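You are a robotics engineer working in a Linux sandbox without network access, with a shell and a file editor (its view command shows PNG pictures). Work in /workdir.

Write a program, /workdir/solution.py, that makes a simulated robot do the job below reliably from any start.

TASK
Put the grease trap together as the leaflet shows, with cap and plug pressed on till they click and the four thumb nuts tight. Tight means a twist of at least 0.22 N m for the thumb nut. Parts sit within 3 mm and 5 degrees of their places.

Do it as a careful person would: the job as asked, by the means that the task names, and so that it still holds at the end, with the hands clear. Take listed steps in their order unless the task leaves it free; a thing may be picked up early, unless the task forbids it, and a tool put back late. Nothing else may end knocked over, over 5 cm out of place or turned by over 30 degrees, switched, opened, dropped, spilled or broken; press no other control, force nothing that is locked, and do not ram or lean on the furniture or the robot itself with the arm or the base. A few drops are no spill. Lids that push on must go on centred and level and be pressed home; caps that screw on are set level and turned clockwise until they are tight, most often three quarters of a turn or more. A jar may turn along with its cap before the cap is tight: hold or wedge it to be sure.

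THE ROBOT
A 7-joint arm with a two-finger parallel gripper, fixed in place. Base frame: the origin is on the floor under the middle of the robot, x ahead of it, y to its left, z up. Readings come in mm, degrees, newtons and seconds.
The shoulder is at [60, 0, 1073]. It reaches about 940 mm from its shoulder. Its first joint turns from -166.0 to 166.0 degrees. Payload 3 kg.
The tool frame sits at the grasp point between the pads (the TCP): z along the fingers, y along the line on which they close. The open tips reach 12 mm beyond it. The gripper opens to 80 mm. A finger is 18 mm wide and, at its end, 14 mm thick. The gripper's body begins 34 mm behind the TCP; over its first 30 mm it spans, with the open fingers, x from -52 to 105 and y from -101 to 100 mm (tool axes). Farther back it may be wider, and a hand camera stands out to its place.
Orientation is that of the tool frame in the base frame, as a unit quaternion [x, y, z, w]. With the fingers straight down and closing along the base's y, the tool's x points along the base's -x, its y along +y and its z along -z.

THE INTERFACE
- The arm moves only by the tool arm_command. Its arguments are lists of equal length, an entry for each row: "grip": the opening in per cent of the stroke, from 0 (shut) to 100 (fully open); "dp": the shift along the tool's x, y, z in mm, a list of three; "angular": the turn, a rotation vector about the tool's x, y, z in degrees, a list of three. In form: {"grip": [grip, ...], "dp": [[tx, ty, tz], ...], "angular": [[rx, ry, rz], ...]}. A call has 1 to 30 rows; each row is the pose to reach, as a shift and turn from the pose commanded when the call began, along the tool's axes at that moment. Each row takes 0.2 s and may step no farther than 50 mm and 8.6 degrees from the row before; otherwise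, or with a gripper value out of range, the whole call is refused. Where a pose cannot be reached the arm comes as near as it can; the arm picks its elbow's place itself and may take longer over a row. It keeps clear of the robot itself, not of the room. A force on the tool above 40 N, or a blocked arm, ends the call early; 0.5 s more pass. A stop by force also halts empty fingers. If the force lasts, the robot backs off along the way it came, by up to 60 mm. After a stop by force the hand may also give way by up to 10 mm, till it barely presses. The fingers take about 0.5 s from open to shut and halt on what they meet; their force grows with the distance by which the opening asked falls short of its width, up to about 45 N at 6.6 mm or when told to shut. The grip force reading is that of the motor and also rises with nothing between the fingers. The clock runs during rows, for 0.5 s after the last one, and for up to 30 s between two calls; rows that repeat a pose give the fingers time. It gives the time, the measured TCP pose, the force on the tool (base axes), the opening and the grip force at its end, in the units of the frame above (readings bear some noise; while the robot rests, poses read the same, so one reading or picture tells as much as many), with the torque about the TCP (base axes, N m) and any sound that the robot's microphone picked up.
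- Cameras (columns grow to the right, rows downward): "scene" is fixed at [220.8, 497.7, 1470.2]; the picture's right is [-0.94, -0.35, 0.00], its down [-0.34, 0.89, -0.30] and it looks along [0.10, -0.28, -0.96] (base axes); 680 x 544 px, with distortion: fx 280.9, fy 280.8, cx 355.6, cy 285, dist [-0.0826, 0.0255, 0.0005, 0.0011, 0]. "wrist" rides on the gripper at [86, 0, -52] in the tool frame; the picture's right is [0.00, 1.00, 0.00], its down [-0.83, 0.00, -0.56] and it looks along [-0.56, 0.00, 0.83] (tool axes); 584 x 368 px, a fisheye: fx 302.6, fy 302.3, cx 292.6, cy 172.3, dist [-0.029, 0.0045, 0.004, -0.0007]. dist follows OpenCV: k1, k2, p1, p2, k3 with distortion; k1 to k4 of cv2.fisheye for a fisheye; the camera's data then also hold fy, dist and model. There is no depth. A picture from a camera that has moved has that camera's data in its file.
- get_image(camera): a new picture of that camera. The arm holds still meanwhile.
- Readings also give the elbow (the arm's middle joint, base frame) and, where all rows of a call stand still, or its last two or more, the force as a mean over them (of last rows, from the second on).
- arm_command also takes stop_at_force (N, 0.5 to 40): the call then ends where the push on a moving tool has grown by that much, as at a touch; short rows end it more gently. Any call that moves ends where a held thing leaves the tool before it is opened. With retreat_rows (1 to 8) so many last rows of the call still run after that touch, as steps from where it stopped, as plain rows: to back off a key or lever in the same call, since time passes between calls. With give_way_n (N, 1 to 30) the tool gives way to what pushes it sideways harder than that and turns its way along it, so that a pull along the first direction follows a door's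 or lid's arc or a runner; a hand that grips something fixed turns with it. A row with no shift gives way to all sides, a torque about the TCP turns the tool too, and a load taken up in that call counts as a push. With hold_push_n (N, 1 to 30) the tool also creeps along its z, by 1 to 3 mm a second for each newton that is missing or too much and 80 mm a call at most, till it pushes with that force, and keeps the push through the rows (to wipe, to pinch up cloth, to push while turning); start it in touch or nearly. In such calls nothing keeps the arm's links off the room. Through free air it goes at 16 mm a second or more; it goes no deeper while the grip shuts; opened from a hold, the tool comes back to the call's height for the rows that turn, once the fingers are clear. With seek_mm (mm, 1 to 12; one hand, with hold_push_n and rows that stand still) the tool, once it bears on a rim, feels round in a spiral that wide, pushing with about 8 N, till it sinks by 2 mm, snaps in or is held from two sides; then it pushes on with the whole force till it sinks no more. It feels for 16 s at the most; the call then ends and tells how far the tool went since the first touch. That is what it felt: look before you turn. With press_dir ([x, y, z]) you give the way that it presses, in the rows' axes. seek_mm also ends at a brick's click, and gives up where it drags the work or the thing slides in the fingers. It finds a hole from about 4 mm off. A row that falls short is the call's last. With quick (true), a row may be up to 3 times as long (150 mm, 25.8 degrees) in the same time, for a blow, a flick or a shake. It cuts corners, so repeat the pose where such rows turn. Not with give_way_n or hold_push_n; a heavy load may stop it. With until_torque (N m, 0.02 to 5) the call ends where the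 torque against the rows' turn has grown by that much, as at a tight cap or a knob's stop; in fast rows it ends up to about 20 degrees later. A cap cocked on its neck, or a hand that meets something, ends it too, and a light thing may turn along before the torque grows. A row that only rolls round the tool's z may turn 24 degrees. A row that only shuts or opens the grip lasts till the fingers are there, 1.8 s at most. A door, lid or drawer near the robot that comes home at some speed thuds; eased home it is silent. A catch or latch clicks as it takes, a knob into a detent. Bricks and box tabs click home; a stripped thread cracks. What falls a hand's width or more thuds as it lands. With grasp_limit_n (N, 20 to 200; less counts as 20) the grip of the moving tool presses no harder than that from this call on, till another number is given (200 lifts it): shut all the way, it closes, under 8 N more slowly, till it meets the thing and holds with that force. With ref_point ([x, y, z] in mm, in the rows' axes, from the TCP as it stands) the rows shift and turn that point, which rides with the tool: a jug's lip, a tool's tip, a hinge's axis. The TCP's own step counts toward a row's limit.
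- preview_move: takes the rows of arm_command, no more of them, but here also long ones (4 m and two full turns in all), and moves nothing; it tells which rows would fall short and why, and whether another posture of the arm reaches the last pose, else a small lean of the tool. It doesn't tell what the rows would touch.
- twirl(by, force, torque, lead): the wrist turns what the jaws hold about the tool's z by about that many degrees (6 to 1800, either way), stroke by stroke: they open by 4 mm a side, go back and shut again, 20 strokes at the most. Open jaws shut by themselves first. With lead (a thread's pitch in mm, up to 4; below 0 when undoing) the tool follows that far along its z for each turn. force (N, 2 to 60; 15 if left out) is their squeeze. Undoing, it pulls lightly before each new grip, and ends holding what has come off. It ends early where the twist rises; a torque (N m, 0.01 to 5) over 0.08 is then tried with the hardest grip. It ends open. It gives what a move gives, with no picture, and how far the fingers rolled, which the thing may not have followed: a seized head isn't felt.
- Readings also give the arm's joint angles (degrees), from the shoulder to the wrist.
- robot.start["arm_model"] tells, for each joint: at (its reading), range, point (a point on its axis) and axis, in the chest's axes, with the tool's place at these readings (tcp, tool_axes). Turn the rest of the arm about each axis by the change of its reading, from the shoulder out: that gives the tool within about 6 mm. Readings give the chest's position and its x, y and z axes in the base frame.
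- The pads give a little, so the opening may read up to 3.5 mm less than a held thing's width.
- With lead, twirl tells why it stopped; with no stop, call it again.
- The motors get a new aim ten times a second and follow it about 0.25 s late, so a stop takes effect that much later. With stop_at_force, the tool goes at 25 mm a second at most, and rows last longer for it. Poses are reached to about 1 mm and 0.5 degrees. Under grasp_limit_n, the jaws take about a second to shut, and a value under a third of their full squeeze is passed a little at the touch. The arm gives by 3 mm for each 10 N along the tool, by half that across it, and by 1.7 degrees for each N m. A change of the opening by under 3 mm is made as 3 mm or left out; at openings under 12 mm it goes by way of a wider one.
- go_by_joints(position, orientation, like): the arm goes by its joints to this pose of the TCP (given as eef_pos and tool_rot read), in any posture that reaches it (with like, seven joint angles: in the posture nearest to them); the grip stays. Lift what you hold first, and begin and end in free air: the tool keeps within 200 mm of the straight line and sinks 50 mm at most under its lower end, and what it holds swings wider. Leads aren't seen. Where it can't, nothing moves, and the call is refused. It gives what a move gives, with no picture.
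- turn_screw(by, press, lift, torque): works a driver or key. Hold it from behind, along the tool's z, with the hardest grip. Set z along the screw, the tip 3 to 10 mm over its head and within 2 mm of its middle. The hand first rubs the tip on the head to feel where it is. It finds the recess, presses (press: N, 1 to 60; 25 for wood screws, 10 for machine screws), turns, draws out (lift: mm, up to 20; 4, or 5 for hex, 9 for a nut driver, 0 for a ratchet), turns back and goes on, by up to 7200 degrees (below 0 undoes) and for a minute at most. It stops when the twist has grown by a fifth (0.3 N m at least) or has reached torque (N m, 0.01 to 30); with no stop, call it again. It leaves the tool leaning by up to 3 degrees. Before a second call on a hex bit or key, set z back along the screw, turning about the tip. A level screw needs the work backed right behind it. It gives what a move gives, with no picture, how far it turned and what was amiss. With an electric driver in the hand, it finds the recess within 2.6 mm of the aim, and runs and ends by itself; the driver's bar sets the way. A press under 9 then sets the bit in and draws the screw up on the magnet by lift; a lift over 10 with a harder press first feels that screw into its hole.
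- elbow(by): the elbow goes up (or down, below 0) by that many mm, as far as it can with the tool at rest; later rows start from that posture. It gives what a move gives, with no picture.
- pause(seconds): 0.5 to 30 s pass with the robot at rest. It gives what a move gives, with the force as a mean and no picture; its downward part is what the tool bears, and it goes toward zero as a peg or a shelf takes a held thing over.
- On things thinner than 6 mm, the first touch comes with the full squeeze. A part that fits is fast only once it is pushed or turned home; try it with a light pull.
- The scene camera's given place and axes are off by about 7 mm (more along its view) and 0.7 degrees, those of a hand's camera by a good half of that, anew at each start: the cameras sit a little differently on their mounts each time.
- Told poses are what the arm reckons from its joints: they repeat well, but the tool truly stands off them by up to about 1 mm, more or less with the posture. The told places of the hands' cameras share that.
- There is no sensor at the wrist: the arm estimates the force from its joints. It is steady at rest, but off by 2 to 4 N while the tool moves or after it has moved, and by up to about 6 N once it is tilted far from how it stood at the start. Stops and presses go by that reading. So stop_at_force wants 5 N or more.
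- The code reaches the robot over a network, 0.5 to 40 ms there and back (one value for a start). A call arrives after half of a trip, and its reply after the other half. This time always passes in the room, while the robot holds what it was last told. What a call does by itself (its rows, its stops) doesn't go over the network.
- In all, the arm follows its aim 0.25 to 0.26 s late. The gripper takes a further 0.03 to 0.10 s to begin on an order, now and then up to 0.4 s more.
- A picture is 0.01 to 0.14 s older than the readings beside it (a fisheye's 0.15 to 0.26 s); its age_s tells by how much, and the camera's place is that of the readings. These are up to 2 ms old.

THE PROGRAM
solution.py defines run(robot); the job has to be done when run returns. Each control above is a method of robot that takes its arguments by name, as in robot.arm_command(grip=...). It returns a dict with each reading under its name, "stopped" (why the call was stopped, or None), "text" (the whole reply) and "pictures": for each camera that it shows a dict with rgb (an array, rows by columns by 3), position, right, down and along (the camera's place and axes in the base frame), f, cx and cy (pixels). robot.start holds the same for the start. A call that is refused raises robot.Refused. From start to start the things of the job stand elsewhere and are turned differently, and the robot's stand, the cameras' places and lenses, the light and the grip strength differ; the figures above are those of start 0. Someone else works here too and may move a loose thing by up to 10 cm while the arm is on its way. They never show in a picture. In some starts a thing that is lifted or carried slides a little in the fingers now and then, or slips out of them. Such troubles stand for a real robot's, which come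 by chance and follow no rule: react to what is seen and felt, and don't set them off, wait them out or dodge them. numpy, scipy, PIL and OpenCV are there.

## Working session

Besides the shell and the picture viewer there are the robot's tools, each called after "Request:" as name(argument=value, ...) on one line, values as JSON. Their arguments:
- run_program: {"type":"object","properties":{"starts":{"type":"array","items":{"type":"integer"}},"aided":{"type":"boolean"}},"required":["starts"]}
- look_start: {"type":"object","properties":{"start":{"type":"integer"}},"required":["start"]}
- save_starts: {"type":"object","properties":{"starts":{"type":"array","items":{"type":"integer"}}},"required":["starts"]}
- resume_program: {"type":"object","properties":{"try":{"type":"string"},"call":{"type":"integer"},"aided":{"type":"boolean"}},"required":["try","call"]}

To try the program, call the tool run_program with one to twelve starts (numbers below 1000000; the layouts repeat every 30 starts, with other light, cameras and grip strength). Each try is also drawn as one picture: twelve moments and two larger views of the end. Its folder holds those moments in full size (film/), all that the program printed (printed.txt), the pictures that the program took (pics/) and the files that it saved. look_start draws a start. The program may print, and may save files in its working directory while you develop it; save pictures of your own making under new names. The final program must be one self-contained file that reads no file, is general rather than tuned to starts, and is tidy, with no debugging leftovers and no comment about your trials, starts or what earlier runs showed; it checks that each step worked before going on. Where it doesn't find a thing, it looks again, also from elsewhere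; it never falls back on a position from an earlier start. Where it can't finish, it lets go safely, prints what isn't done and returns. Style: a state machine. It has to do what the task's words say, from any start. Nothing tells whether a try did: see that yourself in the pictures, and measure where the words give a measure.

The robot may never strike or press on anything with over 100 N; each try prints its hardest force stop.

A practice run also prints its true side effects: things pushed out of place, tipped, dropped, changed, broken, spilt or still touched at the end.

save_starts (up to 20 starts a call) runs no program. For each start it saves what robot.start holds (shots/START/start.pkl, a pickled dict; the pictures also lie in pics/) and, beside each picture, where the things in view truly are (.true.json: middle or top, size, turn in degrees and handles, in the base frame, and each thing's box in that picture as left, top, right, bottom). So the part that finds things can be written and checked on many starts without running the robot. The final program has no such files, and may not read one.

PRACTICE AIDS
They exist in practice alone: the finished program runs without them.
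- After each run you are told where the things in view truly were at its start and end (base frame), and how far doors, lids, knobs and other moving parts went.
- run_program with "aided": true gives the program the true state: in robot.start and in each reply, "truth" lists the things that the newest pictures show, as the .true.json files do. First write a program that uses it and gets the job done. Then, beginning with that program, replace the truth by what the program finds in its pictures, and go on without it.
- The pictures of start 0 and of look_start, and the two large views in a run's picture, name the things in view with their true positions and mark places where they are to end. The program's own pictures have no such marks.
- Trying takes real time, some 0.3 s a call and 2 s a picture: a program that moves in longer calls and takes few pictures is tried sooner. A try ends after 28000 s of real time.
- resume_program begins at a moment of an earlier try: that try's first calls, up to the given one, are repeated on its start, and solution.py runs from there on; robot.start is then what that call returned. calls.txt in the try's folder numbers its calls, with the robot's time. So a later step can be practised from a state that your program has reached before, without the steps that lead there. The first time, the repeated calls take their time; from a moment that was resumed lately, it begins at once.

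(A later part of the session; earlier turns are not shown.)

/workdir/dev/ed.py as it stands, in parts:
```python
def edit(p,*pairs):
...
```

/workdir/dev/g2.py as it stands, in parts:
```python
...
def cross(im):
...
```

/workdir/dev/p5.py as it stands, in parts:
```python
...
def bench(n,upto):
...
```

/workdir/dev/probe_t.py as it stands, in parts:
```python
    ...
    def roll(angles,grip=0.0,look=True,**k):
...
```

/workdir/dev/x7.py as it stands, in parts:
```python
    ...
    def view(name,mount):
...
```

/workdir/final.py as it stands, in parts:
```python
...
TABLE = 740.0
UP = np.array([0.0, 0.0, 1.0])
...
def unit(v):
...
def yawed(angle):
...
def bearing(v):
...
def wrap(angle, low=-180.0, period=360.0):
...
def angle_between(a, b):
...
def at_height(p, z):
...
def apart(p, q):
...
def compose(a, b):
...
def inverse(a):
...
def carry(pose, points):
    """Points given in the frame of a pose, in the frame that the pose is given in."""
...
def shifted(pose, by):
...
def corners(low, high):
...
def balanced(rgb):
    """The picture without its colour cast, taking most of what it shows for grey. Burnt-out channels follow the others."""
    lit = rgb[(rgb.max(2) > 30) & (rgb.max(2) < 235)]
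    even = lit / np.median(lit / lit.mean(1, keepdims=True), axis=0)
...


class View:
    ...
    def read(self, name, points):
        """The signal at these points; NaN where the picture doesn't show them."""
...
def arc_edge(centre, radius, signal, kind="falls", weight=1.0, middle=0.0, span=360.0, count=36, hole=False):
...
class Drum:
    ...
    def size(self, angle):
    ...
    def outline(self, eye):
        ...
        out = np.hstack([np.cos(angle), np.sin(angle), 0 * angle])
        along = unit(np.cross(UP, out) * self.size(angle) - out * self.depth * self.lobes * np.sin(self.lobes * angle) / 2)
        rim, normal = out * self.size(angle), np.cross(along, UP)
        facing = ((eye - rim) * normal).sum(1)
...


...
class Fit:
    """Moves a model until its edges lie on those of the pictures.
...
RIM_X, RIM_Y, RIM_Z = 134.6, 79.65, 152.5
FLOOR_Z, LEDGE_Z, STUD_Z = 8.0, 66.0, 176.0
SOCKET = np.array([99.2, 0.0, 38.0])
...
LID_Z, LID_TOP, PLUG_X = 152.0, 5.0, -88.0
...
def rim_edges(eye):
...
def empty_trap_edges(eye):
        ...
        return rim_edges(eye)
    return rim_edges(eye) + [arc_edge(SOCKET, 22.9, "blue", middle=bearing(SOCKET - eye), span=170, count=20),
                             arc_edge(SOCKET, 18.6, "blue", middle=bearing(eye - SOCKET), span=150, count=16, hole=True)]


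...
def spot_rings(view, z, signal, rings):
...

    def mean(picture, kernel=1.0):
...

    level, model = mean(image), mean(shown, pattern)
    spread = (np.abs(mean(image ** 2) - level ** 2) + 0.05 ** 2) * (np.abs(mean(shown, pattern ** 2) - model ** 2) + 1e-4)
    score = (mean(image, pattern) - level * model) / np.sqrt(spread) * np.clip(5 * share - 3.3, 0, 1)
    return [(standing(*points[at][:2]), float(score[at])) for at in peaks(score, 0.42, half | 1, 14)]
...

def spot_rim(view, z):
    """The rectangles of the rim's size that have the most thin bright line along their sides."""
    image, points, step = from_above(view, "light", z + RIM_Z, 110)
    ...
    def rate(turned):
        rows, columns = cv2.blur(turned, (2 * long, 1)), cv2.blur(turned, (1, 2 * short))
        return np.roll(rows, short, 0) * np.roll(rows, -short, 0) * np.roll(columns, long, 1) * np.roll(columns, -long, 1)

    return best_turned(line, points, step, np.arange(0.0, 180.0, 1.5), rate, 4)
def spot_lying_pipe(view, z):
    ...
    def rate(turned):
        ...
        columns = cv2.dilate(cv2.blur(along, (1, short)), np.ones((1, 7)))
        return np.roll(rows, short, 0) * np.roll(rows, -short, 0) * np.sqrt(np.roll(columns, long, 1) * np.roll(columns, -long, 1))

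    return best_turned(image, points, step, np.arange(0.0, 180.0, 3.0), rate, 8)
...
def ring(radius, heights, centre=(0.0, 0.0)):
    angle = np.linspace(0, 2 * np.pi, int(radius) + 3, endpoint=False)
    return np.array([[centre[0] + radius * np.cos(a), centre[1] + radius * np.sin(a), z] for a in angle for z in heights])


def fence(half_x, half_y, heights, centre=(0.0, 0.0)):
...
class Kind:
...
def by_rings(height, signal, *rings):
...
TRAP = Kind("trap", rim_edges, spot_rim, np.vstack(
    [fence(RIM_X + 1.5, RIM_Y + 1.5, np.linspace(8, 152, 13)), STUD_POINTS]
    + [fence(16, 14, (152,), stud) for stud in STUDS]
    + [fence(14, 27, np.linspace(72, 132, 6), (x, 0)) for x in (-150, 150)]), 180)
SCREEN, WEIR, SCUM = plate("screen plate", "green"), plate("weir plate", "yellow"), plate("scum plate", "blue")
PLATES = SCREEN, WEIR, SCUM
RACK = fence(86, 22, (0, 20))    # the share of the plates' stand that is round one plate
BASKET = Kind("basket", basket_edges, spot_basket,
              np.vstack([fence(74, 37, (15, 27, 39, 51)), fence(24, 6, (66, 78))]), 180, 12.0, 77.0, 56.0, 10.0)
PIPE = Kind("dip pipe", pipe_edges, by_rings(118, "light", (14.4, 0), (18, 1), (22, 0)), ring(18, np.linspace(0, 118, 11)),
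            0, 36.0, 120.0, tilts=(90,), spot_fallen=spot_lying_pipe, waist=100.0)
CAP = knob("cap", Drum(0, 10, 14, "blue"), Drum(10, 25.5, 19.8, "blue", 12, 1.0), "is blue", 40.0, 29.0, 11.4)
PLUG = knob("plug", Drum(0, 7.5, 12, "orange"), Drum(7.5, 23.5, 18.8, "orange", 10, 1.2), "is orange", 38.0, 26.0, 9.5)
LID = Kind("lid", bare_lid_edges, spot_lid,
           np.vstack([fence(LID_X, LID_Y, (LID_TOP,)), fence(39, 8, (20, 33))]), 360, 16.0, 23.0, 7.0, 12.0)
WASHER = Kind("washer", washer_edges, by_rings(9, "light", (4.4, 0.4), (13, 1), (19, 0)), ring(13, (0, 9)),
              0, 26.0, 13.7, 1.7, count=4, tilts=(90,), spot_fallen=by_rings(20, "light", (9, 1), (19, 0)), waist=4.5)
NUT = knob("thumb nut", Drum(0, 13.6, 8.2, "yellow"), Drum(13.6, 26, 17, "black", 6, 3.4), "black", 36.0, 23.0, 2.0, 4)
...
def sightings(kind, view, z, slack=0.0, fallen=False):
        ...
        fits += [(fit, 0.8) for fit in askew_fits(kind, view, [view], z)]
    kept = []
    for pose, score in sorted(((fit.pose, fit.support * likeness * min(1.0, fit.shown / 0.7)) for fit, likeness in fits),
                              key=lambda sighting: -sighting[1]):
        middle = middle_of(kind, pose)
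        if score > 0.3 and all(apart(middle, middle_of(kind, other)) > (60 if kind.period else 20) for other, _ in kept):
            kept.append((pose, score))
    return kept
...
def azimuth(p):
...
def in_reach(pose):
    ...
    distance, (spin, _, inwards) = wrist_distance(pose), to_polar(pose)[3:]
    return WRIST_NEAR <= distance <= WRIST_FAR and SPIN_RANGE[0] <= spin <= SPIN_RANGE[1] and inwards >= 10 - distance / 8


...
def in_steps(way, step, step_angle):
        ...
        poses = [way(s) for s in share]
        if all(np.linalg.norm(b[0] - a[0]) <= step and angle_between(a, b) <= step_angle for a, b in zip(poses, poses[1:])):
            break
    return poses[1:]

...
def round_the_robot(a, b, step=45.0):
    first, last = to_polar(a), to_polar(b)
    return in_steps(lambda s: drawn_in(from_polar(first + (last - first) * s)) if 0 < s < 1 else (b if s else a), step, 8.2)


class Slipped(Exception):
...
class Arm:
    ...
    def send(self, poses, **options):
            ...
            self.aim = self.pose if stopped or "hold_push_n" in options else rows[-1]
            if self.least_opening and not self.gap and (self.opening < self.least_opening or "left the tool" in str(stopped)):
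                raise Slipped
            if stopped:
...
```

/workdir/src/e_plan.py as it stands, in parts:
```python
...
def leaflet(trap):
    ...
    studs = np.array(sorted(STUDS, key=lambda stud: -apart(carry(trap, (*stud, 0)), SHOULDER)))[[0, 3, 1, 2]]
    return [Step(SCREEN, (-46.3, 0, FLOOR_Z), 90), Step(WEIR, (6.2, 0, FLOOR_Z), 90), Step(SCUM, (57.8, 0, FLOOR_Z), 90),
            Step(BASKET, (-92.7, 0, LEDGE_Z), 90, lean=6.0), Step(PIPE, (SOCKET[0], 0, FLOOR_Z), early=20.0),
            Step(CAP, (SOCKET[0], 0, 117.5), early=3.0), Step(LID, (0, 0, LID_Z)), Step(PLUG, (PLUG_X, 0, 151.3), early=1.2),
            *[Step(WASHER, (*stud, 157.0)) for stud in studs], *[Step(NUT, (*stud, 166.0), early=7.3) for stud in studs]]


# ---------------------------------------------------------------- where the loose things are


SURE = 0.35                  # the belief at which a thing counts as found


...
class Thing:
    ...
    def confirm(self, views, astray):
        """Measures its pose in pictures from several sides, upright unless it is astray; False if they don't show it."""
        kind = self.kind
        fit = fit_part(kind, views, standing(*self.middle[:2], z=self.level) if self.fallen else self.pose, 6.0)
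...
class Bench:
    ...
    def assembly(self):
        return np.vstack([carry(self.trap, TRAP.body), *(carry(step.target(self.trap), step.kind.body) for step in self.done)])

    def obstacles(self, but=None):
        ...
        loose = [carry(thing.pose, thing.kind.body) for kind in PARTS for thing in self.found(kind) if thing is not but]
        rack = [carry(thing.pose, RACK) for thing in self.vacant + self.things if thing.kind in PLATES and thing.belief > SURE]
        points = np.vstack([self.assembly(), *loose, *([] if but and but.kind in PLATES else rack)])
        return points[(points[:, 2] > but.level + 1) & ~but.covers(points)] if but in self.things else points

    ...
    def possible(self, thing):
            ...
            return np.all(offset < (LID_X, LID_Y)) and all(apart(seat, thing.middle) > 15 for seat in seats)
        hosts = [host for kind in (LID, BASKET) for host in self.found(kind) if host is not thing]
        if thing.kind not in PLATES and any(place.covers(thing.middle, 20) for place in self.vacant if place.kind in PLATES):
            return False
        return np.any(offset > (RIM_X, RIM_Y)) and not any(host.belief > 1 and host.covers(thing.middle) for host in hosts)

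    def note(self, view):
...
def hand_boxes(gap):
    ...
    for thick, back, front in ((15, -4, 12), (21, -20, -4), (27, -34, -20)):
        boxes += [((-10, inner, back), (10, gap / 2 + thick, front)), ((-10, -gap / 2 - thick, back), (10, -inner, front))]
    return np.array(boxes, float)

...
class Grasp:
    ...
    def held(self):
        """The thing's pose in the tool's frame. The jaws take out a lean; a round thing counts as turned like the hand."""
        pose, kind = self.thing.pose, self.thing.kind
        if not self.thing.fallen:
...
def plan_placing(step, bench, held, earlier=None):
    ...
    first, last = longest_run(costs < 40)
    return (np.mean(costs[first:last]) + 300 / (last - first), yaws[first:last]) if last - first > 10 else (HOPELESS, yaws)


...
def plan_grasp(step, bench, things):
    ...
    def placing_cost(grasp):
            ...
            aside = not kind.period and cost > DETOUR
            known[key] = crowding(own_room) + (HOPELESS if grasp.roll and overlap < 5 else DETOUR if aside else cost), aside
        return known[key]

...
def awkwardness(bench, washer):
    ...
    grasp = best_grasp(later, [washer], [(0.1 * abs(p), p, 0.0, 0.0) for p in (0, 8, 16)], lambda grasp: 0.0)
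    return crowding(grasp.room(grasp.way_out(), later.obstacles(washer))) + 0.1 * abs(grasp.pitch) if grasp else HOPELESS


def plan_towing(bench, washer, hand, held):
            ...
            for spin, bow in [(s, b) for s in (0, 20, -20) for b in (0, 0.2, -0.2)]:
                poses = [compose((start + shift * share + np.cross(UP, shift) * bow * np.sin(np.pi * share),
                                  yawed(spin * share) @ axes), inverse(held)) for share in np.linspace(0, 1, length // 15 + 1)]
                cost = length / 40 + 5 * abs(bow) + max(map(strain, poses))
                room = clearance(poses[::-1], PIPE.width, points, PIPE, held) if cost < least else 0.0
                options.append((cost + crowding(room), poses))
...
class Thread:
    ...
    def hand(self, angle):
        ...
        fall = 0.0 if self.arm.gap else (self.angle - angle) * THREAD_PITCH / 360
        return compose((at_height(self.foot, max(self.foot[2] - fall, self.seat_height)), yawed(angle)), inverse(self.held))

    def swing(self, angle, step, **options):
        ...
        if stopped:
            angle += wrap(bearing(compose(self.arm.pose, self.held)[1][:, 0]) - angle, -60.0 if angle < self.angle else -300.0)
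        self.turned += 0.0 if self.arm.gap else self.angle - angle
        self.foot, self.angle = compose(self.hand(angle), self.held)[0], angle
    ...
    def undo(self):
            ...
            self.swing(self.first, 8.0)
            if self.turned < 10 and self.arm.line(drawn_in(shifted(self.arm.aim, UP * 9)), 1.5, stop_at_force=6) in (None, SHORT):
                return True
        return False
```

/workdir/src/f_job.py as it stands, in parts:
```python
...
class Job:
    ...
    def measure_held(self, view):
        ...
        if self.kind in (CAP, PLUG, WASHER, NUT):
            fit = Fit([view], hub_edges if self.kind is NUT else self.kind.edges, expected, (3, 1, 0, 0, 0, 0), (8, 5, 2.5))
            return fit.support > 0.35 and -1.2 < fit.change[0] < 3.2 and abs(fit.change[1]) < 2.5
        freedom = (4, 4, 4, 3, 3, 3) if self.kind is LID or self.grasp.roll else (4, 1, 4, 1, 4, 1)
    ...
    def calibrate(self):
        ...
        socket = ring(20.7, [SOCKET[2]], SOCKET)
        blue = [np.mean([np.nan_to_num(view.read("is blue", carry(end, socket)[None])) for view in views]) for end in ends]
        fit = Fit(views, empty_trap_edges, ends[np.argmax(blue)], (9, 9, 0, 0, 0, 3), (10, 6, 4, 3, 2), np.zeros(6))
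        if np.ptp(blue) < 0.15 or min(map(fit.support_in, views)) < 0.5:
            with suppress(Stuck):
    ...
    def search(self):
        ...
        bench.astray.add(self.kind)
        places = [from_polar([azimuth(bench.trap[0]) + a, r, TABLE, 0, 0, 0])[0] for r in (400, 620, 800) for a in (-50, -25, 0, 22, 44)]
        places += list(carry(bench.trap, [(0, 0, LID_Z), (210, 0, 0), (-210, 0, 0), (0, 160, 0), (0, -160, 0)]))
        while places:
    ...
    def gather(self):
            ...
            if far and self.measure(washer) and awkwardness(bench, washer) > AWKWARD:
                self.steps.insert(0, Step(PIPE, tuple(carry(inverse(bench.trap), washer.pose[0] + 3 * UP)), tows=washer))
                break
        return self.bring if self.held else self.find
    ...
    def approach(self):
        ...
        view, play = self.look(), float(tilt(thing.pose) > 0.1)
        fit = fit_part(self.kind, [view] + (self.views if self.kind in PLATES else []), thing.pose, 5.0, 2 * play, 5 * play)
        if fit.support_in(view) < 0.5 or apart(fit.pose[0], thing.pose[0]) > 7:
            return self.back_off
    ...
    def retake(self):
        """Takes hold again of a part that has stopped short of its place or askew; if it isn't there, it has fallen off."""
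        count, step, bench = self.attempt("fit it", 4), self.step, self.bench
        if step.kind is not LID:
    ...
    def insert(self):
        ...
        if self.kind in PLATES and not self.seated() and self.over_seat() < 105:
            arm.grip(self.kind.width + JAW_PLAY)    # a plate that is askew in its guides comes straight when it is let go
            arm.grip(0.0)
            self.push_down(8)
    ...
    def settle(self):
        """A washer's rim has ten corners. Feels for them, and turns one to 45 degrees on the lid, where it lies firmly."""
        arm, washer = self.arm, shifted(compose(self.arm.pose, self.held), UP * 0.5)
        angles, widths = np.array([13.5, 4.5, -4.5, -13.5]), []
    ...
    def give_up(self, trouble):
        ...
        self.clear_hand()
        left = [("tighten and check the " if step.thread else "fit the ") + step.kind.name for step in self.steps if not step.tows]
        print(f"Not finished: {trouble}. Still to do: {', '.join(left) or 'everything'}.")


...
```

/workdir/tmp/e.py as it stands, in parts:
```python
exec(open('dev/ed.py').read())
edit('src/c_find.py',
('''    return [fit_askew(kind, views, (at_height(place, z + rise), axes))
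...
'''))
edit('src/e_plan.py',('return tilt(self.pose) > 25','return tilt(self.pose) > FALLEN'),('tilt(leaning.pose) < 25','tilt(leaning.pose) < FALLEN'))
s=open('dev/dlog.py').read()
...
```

```bash
cd /workdir && cp final.py tmp/final_before_wrap.py && python3 - <<'E'
exec(open('dev/ed.py').read())
edit('src/b_view.py',
('''    """The picture without its colour cast, taking most of what it shows for grey. Burnt-out channels follow the others."""
''','''    """The picture without its colour cast: most of what it shows is grey. Burnt-out channels follow the others."""
'''),
('''        along = unit(np.cross(UP, out) * self.size(angle) - out * self.depth * self.lobes * np.sin(self.lobes * angle) / 2)
''','''        slope = self.depth * self.lobes * np.sin(self.lobes * angle) / 2
        along = unit(np.cross(UP, out) * self.size(angle) - out * slope)
'''))
edit('src/c_find.py',
('''    return rim_edges(eye) + [arc_edge(SOCKET, 22.9, "blue", middle=bearing(SOCKET - eye), span=170, count=20),
                             arc_edge(SOCKET, 18.6, "blue", middle=bearing(eye - SOCKET), span=150, count=16, hole=True)]
''','''    outer = arc_edge(SOCKET, 22.9, "blue", middle=bearing(SOCKET - eye), span=170, count=20)
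    inner = arc_edge(SOCKET, 18.6, "blue", middle=bearing(eye - SOCKET), span=150, count=16, hole=True)
    return rim_edges(eye) + [outer, inner]
'''),
('''    spread = (np.abs(mean(image ** 2) - level ** 2) + 0.05 ** 2) * (np.abs(mean(shown, pattern ** 2) - model ** 2) + 1e-4)
''','''    spread = np.abs(mean(image ** 2) - level ** 2) + 0.05 ** 2
    spread *= np.abs(mean(shown, pattern ** 2) - model ** 2) + 1e-4
'''),
('''        return np.roll(rows, short, 0) * np.roll(rows, -short, 0) * np.roll(columns, long, 1) * np.roll(columns, -long, 1)
''','''        return both_sides(rows, short, 0) * both_sides(columns, long, 1)
'''),
('''        return np.roll(rows, short, 0) * np.roll(rows, -short, 0) * np.sqrt(np.roll(columns, long, 1) * np.roll(columns, -long, 1))
''','''        return both_sides(rows, short, 0) * np.sqrt(both_sides(columns, long, 1))
'''),
('''def spot_rim(view, z):
''','''def both_sides(image, distance, axis):
    return np.roll(image, distance, axis) * np.roll(image, -distance, axis)


def spot_rim(view, z):
'''),
('''    return np.array([[centre[0] + radius * np.cos(a), centre[1] + radius * np.sin(a), z] for a in angle for z in heights])
''','''    return np.array([[centre[0] + radius * np.cos(a), centre[1] + radius * np.sin(a), z]
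                     for a in angle for z in heights])
'''),
('''PIPE = Kind("dip pipe", pipe_edges, by_rings(118, "light", (14.4, 0), (18, 1), (22, 0)), ring(18, np.linspace(0, 118, 11)),
            0, 36.0, 120.0, tilts=(90,), spot_fallen=spot_lying_pipe, waist=100.0)
''','''PIPE = Kind("dip pipe", pipe_edges, by_rings(118, "light", (14.4, 0), (18, 1), (22, 0)),
            ring(18, np.linspace(0, 118, 11)), 0, 36.0, 120.0, tilts=(90,), spot_fallen=spot_lying_pipe, waist=100.0)
'''),
('''    kept = []
    for pose, score in sorted(((fit.pose, fit.support * likeness * min(1.0, fit.shown / 0.7)) for fit, likeness in fits),
                              key=lambda sighting: -sighting[1]):
        middle = middle_of(kind, pose)
        if score > 0.3 and all(apart(middle, middle_of(kind, other)) > (60 if kind.period else 20) for other, _ in kept):
''','''    scored = [(fit.pose, fit.support * likeness * min(1.0, fit.shown / 0.7)) for fit, likeness in fits]
    kept, spacing = [], 60 if kind.period else 20
    for pose, score in sorted(scored, key=lambda sighting: -sighting[1]):
        if score > 0.3 and all(apart(middle_of(kind, pose), middle_of(kind, other)) > spacing for other, _ in kept):
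'''))
edit('src/d_arm.py',
('''    return WRIST_NEAR <= distance <= WRIST_FAR and SPIN_RANGE[0] <= spin <= SPIN_RANGE[1] and inwards >= 10 - distance / 8
''','''    return (WRIST_NEAR <= distance <= WRIST_FAR and SPIN_RANGE[0] <= spin <= SPIN_RANGE[1]
            and inwards >= 10 - distance / 8)
'''),
('''        if all(np.linalg.norm(b[0] - a[0]) <= step and angle_between(a, b) <= step_angle for a, b in zip(poses, poses[1:])):
''','''        if all(np.linalg.norm(b[0] - a[0]) <= step and angle_between(a, b) <= step_angle
               for a, b in zip(poses, poses[1:])):
'''),
('''    return in_steps(lambda s: drawn_in(from_polar(first + (last - first) * s)) if 0 < s < 1 else (b if s else a), step, 8.2)
''','''    return in_steps(lambda s: drawn_in(from_polar(first + (last - first) * s)) if 0 < s < 1 else (b if s else a),
                    step, 8.2)
'''),
('''            if self.least_opening and not self.gap and (self.opening < self.least_opening or "left the tool" in str(stopped)):
''','''            empty = self.opening < self.least_opening or "left the tool" in str(stopped)
            if self.least_opening and not self.gap and empty:
'''))
edit('src/e_plan.py',
('''    return [Step(SCREEN, (-46.3, 0, FLOOR_Z), 90), Step(WEIR, (6.2, 0, FLOOR_Z), 90), Step(SCUM, (57.8, 0, FLOOR_Z), 90),
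            Step(BASKET, (-92.7, 0, LEDGE_Z), 90, lean=6.0), Step(PIPE, (SOCKET[0], 0, FLOOR_Z), early=20.0),
            Step(CAP, (SOCKET[0], 0, 117.5), early=3.0), Step(LID, (0, 0, LID_Z)), Step(PLUG, (PLUG_X, 0, 151.3), early=1.2),
            *[Step(WASHER, (*stud, 157.0)) for stud in studs], *[Step(NUT, (*stud, 166.0), early=7.3) for stud in studs]]
''','''    return [Step(SCREEN, (-46.3, 0, FLOOR_Z), 90),
            Step(WEIR, (6.2, 0, FLOOR_Z), 90),
            Step(SCUM, (57.8, 0, FLOOR_Z), 90),
            Step(BASKET, (-92.7, 0, LEDGE_Z), 90, lean=6.0),
            Step(PIPE, (SOCKET[0], 0, FLOOR_Z), early=20.0),
            Step(CAP, (SOCKET[0], 0, 117.5), early=3.0),
            Step(LID, (0, 0, LID_Z)),
            Step(PLUG, (PLUG_X, 0, 151.3), early=1.2),
            *[Step(WASHER, (*stud, 157.0)) for stud in studs],
            *[Step(NUT, (*stud, 166.0), early=7.3) for stud in studs]]
'''),
('''        """Measures its pose in pictures from several sides, upright unless it is astray; False if they don't show it."""
''','''        """Measures its pose from several sides, upright unless it is astray; False if the pictures don't show it."""
'''),
('''        return np.vstack([carry(self.trap, TRAP.body), *(carry(step.target(self.trap), step.kind.body) for step in self.done)])
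''','''        fitted = [carry(step.target(self.trap), step.kind.body) for step in self.done]
        return np.vstack([carry(self.trap, TRAP.body), *fitted])
'''),
('''        rack = [carry(thing.pose, RACK) for thing in self.vacant + self.things if thing.kind in PLATES and thing.belief > SURE]
''','''        rack = [carry(thing.pose, RACK) for thing in self.vacant + self.things
                if thing.kind in PLATES and thing.belief > SURE]
'''),
('''        hosts = [host for kind in (LID, BASKET) for host in self.found(kind) if host is not thing]
        if thing.kind not in PLATES and any(place.covers(thing.middle, 20) for place in self.vacant if place.kind in PLATES):
            return False
        return np.any(offset > (RIM_X, RIM_Y)) and not any(host.belief > 1 and host.covers(thing.middle) for host in hosts)
''','''        rack = [place for place in self.vacant if place.kind in PLATES]
        if thing.kind not in PLATES and any(place.covers(thing.middle, 20) for place in rack):
            return False
        hosts = [host for kind in (LID, BASKET) for host in self.found(kind) if host is not thing and host.belief > 1]
        return np.any(offset > (RIM_X, RIM_Y)) and not any(host.covers(thing.middle) for host in hosts)
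'''),
('''        boxes += [((-10, inner, back), (10, gap / 2 + thick, front)), ((-10, -gap / 2 - thick, back), (10, -inner, front))]
''','''        outer = gap / 2 + thick
        boxes += [((-10, inner, back), (10, outer, front)), ((-10, -outer, back), (10, -inner, front))]
'''),
('''        """The thing's pose in the tool's frame. The jaws take out a lean; a round thing counts as turned like the hand."""
''','''        """The thing's pose in the tool's frame. The jaws take out a lean; a round thing is turned like the hand."""
'''),
('''    return (np.mean(costs[first:last]) + 300 / (last - first), yaws[first:last]) if last - first > 10 else (HOPELESS, yaws)
''','''    if last - first <= 10:
        return HOPELESS, yaws
    return np.mean(costs[first:last]) + 300 / (last - first), yaws[first:last]
'''),
('''            known[key] = crowding(own_room) + (HOPELESS if grasp.roll and overlap < 5 else DETOUR if aside else cost), aside
''','''            cost = HOPELESS if grasp.roll and overlap < 5 else DETOUR if aside else cost
            known[key] = crowding(own_room) + cost, aside
'''),
('''    return crowding(grasp.room(grasp.way_out(), later.obstacles(washer))) + 0.1 * abs(grasp.pitch) if grasp else HOPELESS
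''','''    if not grasp:
        return HOPELESS
    return crowding(grasp.room(grasp.way_out(), later.obstacles(washer))) + 0.1 * abs(grasp.pitch)
'''),
('''                poses = [compose((start + shift * share + np.cross(UP, shift) * bow * np.sin(np.pi * share),
                                  yawed(spin * share) @ axes), inverse(held)) for share in np.linspace(0, 1, length // 15 + 1)]
''','''                poses = [compose((start + shift * share + np.cross(UP, shift) * bow * np.sin(np.pi * share),
                                  yawed(spin * share) @ axes), inverse(held))
                         for share in np.linspace(0, 1, length // 15 + 1)]
'''),
('''        return compose((at_height(self.foot, max(self.foot[2] - fall, self.seat_height)), yawed(angle)), inverse(self.held))
''','''        foot = at_height(self.foot, max(self.foot[2] - fall, self.seat_height))
        return compose((foot, yawed(angle)), inverse(self.held))
'''),
('''            angle += wrap(bearing(compose(self.arm.pose, self.held)[1][:, 0]) - angle, -60.0 if angle < self.angle else -300.0)
''','''            reached = bearing(compose(self.arm.pose, self.held)[1][:, 0])
            angle += wrap(reached - angle, -60.0 if angle < self.angle else -300.0)
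'''),
('''            if self.turned < 10 and self.arm.line(drawn_in(shifted(self.arm.aim, UP * 9)), 1.5, stop_at_force=6) in (None, SHORT):
''','''            lifted = drawn_in(shifted(self.arm.aim, UP * 9))
            if self.turned < 10 and self.arm.line(lifted, 1.5, stop_at_force=6) in (None, SHORT):
'''))
edit('src/f_job.py',
('''            fit = Fit([view], hub_edges if self.kind is NUT else self.kind.edges, expected, (3, 1, 0, 0, 0, 0), (8, 5, 2.5))
''','''            edges = hub_edges if self.kind is NUT else self.kind.edges
            fit = Fit([view], edges, expected, (3, 1, 0, 0, 0, 0), (8, 5, 2.5))
'''),
('''        blue = [np.mean([np.nan_to_num(view.read("is blue", carry(end, socket)[None])) for view in views]) for end in ends]
''','''        blue = [np.mean([np.nan_to_num(view.read("is blue", carry(end, socket)[None])) for view in views])
                for end in ends]
'''),
('''        places = [from_polar([azimuth(bench.trap[0]) + a, r, TABLE, 0, 0, 0])[0] for r in (400, 620, 800) for a in (-50, -25, 0, 22, 44)]
''','''        places = [from_polar([azimuth(bench.trap[0]) + angle, radius, TABLE, 0, 0, 0])[0]
                  for radius in (400, 620, 800) for angle in (-50, -25, 0, 22, 44)]
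'''),
('''                self.steps.insert(0, Step(PIPE, tuple(carry(inverse(bench.trap), washer.pose[0] + 3 * UP)), tows=washer))
''','''                seat = carry(inverse(bench.trap), washer.pose[0] + 3 * UP)
                self.steps.insert(0, Step(PIPE, tuple(seat), tows=washer))
'''),
('''        fit = fit_part(self.kind, [view] + (self.views if self.kind in PLATES else []), thing.pose, 5.0, 2 * play, 5 * play)
''','''        views = [view] + (self.views if self.kind in PLATES else [])
        fit = fit_part(self.kind, views, thing.pose, 5.0, 2 * play, 5 * play)
'''),
('''        """Takes hold again of a part that has stopped short of its place or askew; if it isn't there, it has fallen off."""
''','''        """Takes hold again of a part that sits askew or short of its place; if it isn't there, it has fallen off."""
'''),
('''            arm.grip(self.kind.width + JAW_PLAY)    # a plate that is askew in its guides comes straight when it is let go
''','''            arm.grip(self.kind.width + JAW_PLAY)    # a plate that is askew in its guides comes straight when let go
'''),
('''        """A washer's rim has ten corners. Feels for them, and turns one to 45 degrees on the lid, where it lies firmly."""
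''','''        """Feels for the ten corners of a washer's rim; turns one to 45 degrees on the lid, where it lies firmly."""
'''),
('''        left = [("tighten and check the " if step.thread else "fit the ") + step.kind.name for step in self.steps if not step.tows]
''','''        left = [("tighten and check the " if step.thread else "fit the ") + step.kind.name
                for step in self.steps if not step.tows]
'''))
E
sh dev/mk.sh; python3 dev/lint.py; awk 'length>120{print FILENAME":"FNR": "$0}' src/*; diff tmp/final_before_wrap.py final.py | wc -l
```

```text
undefined set()
unused set()
lines 2087 long 0
205
```

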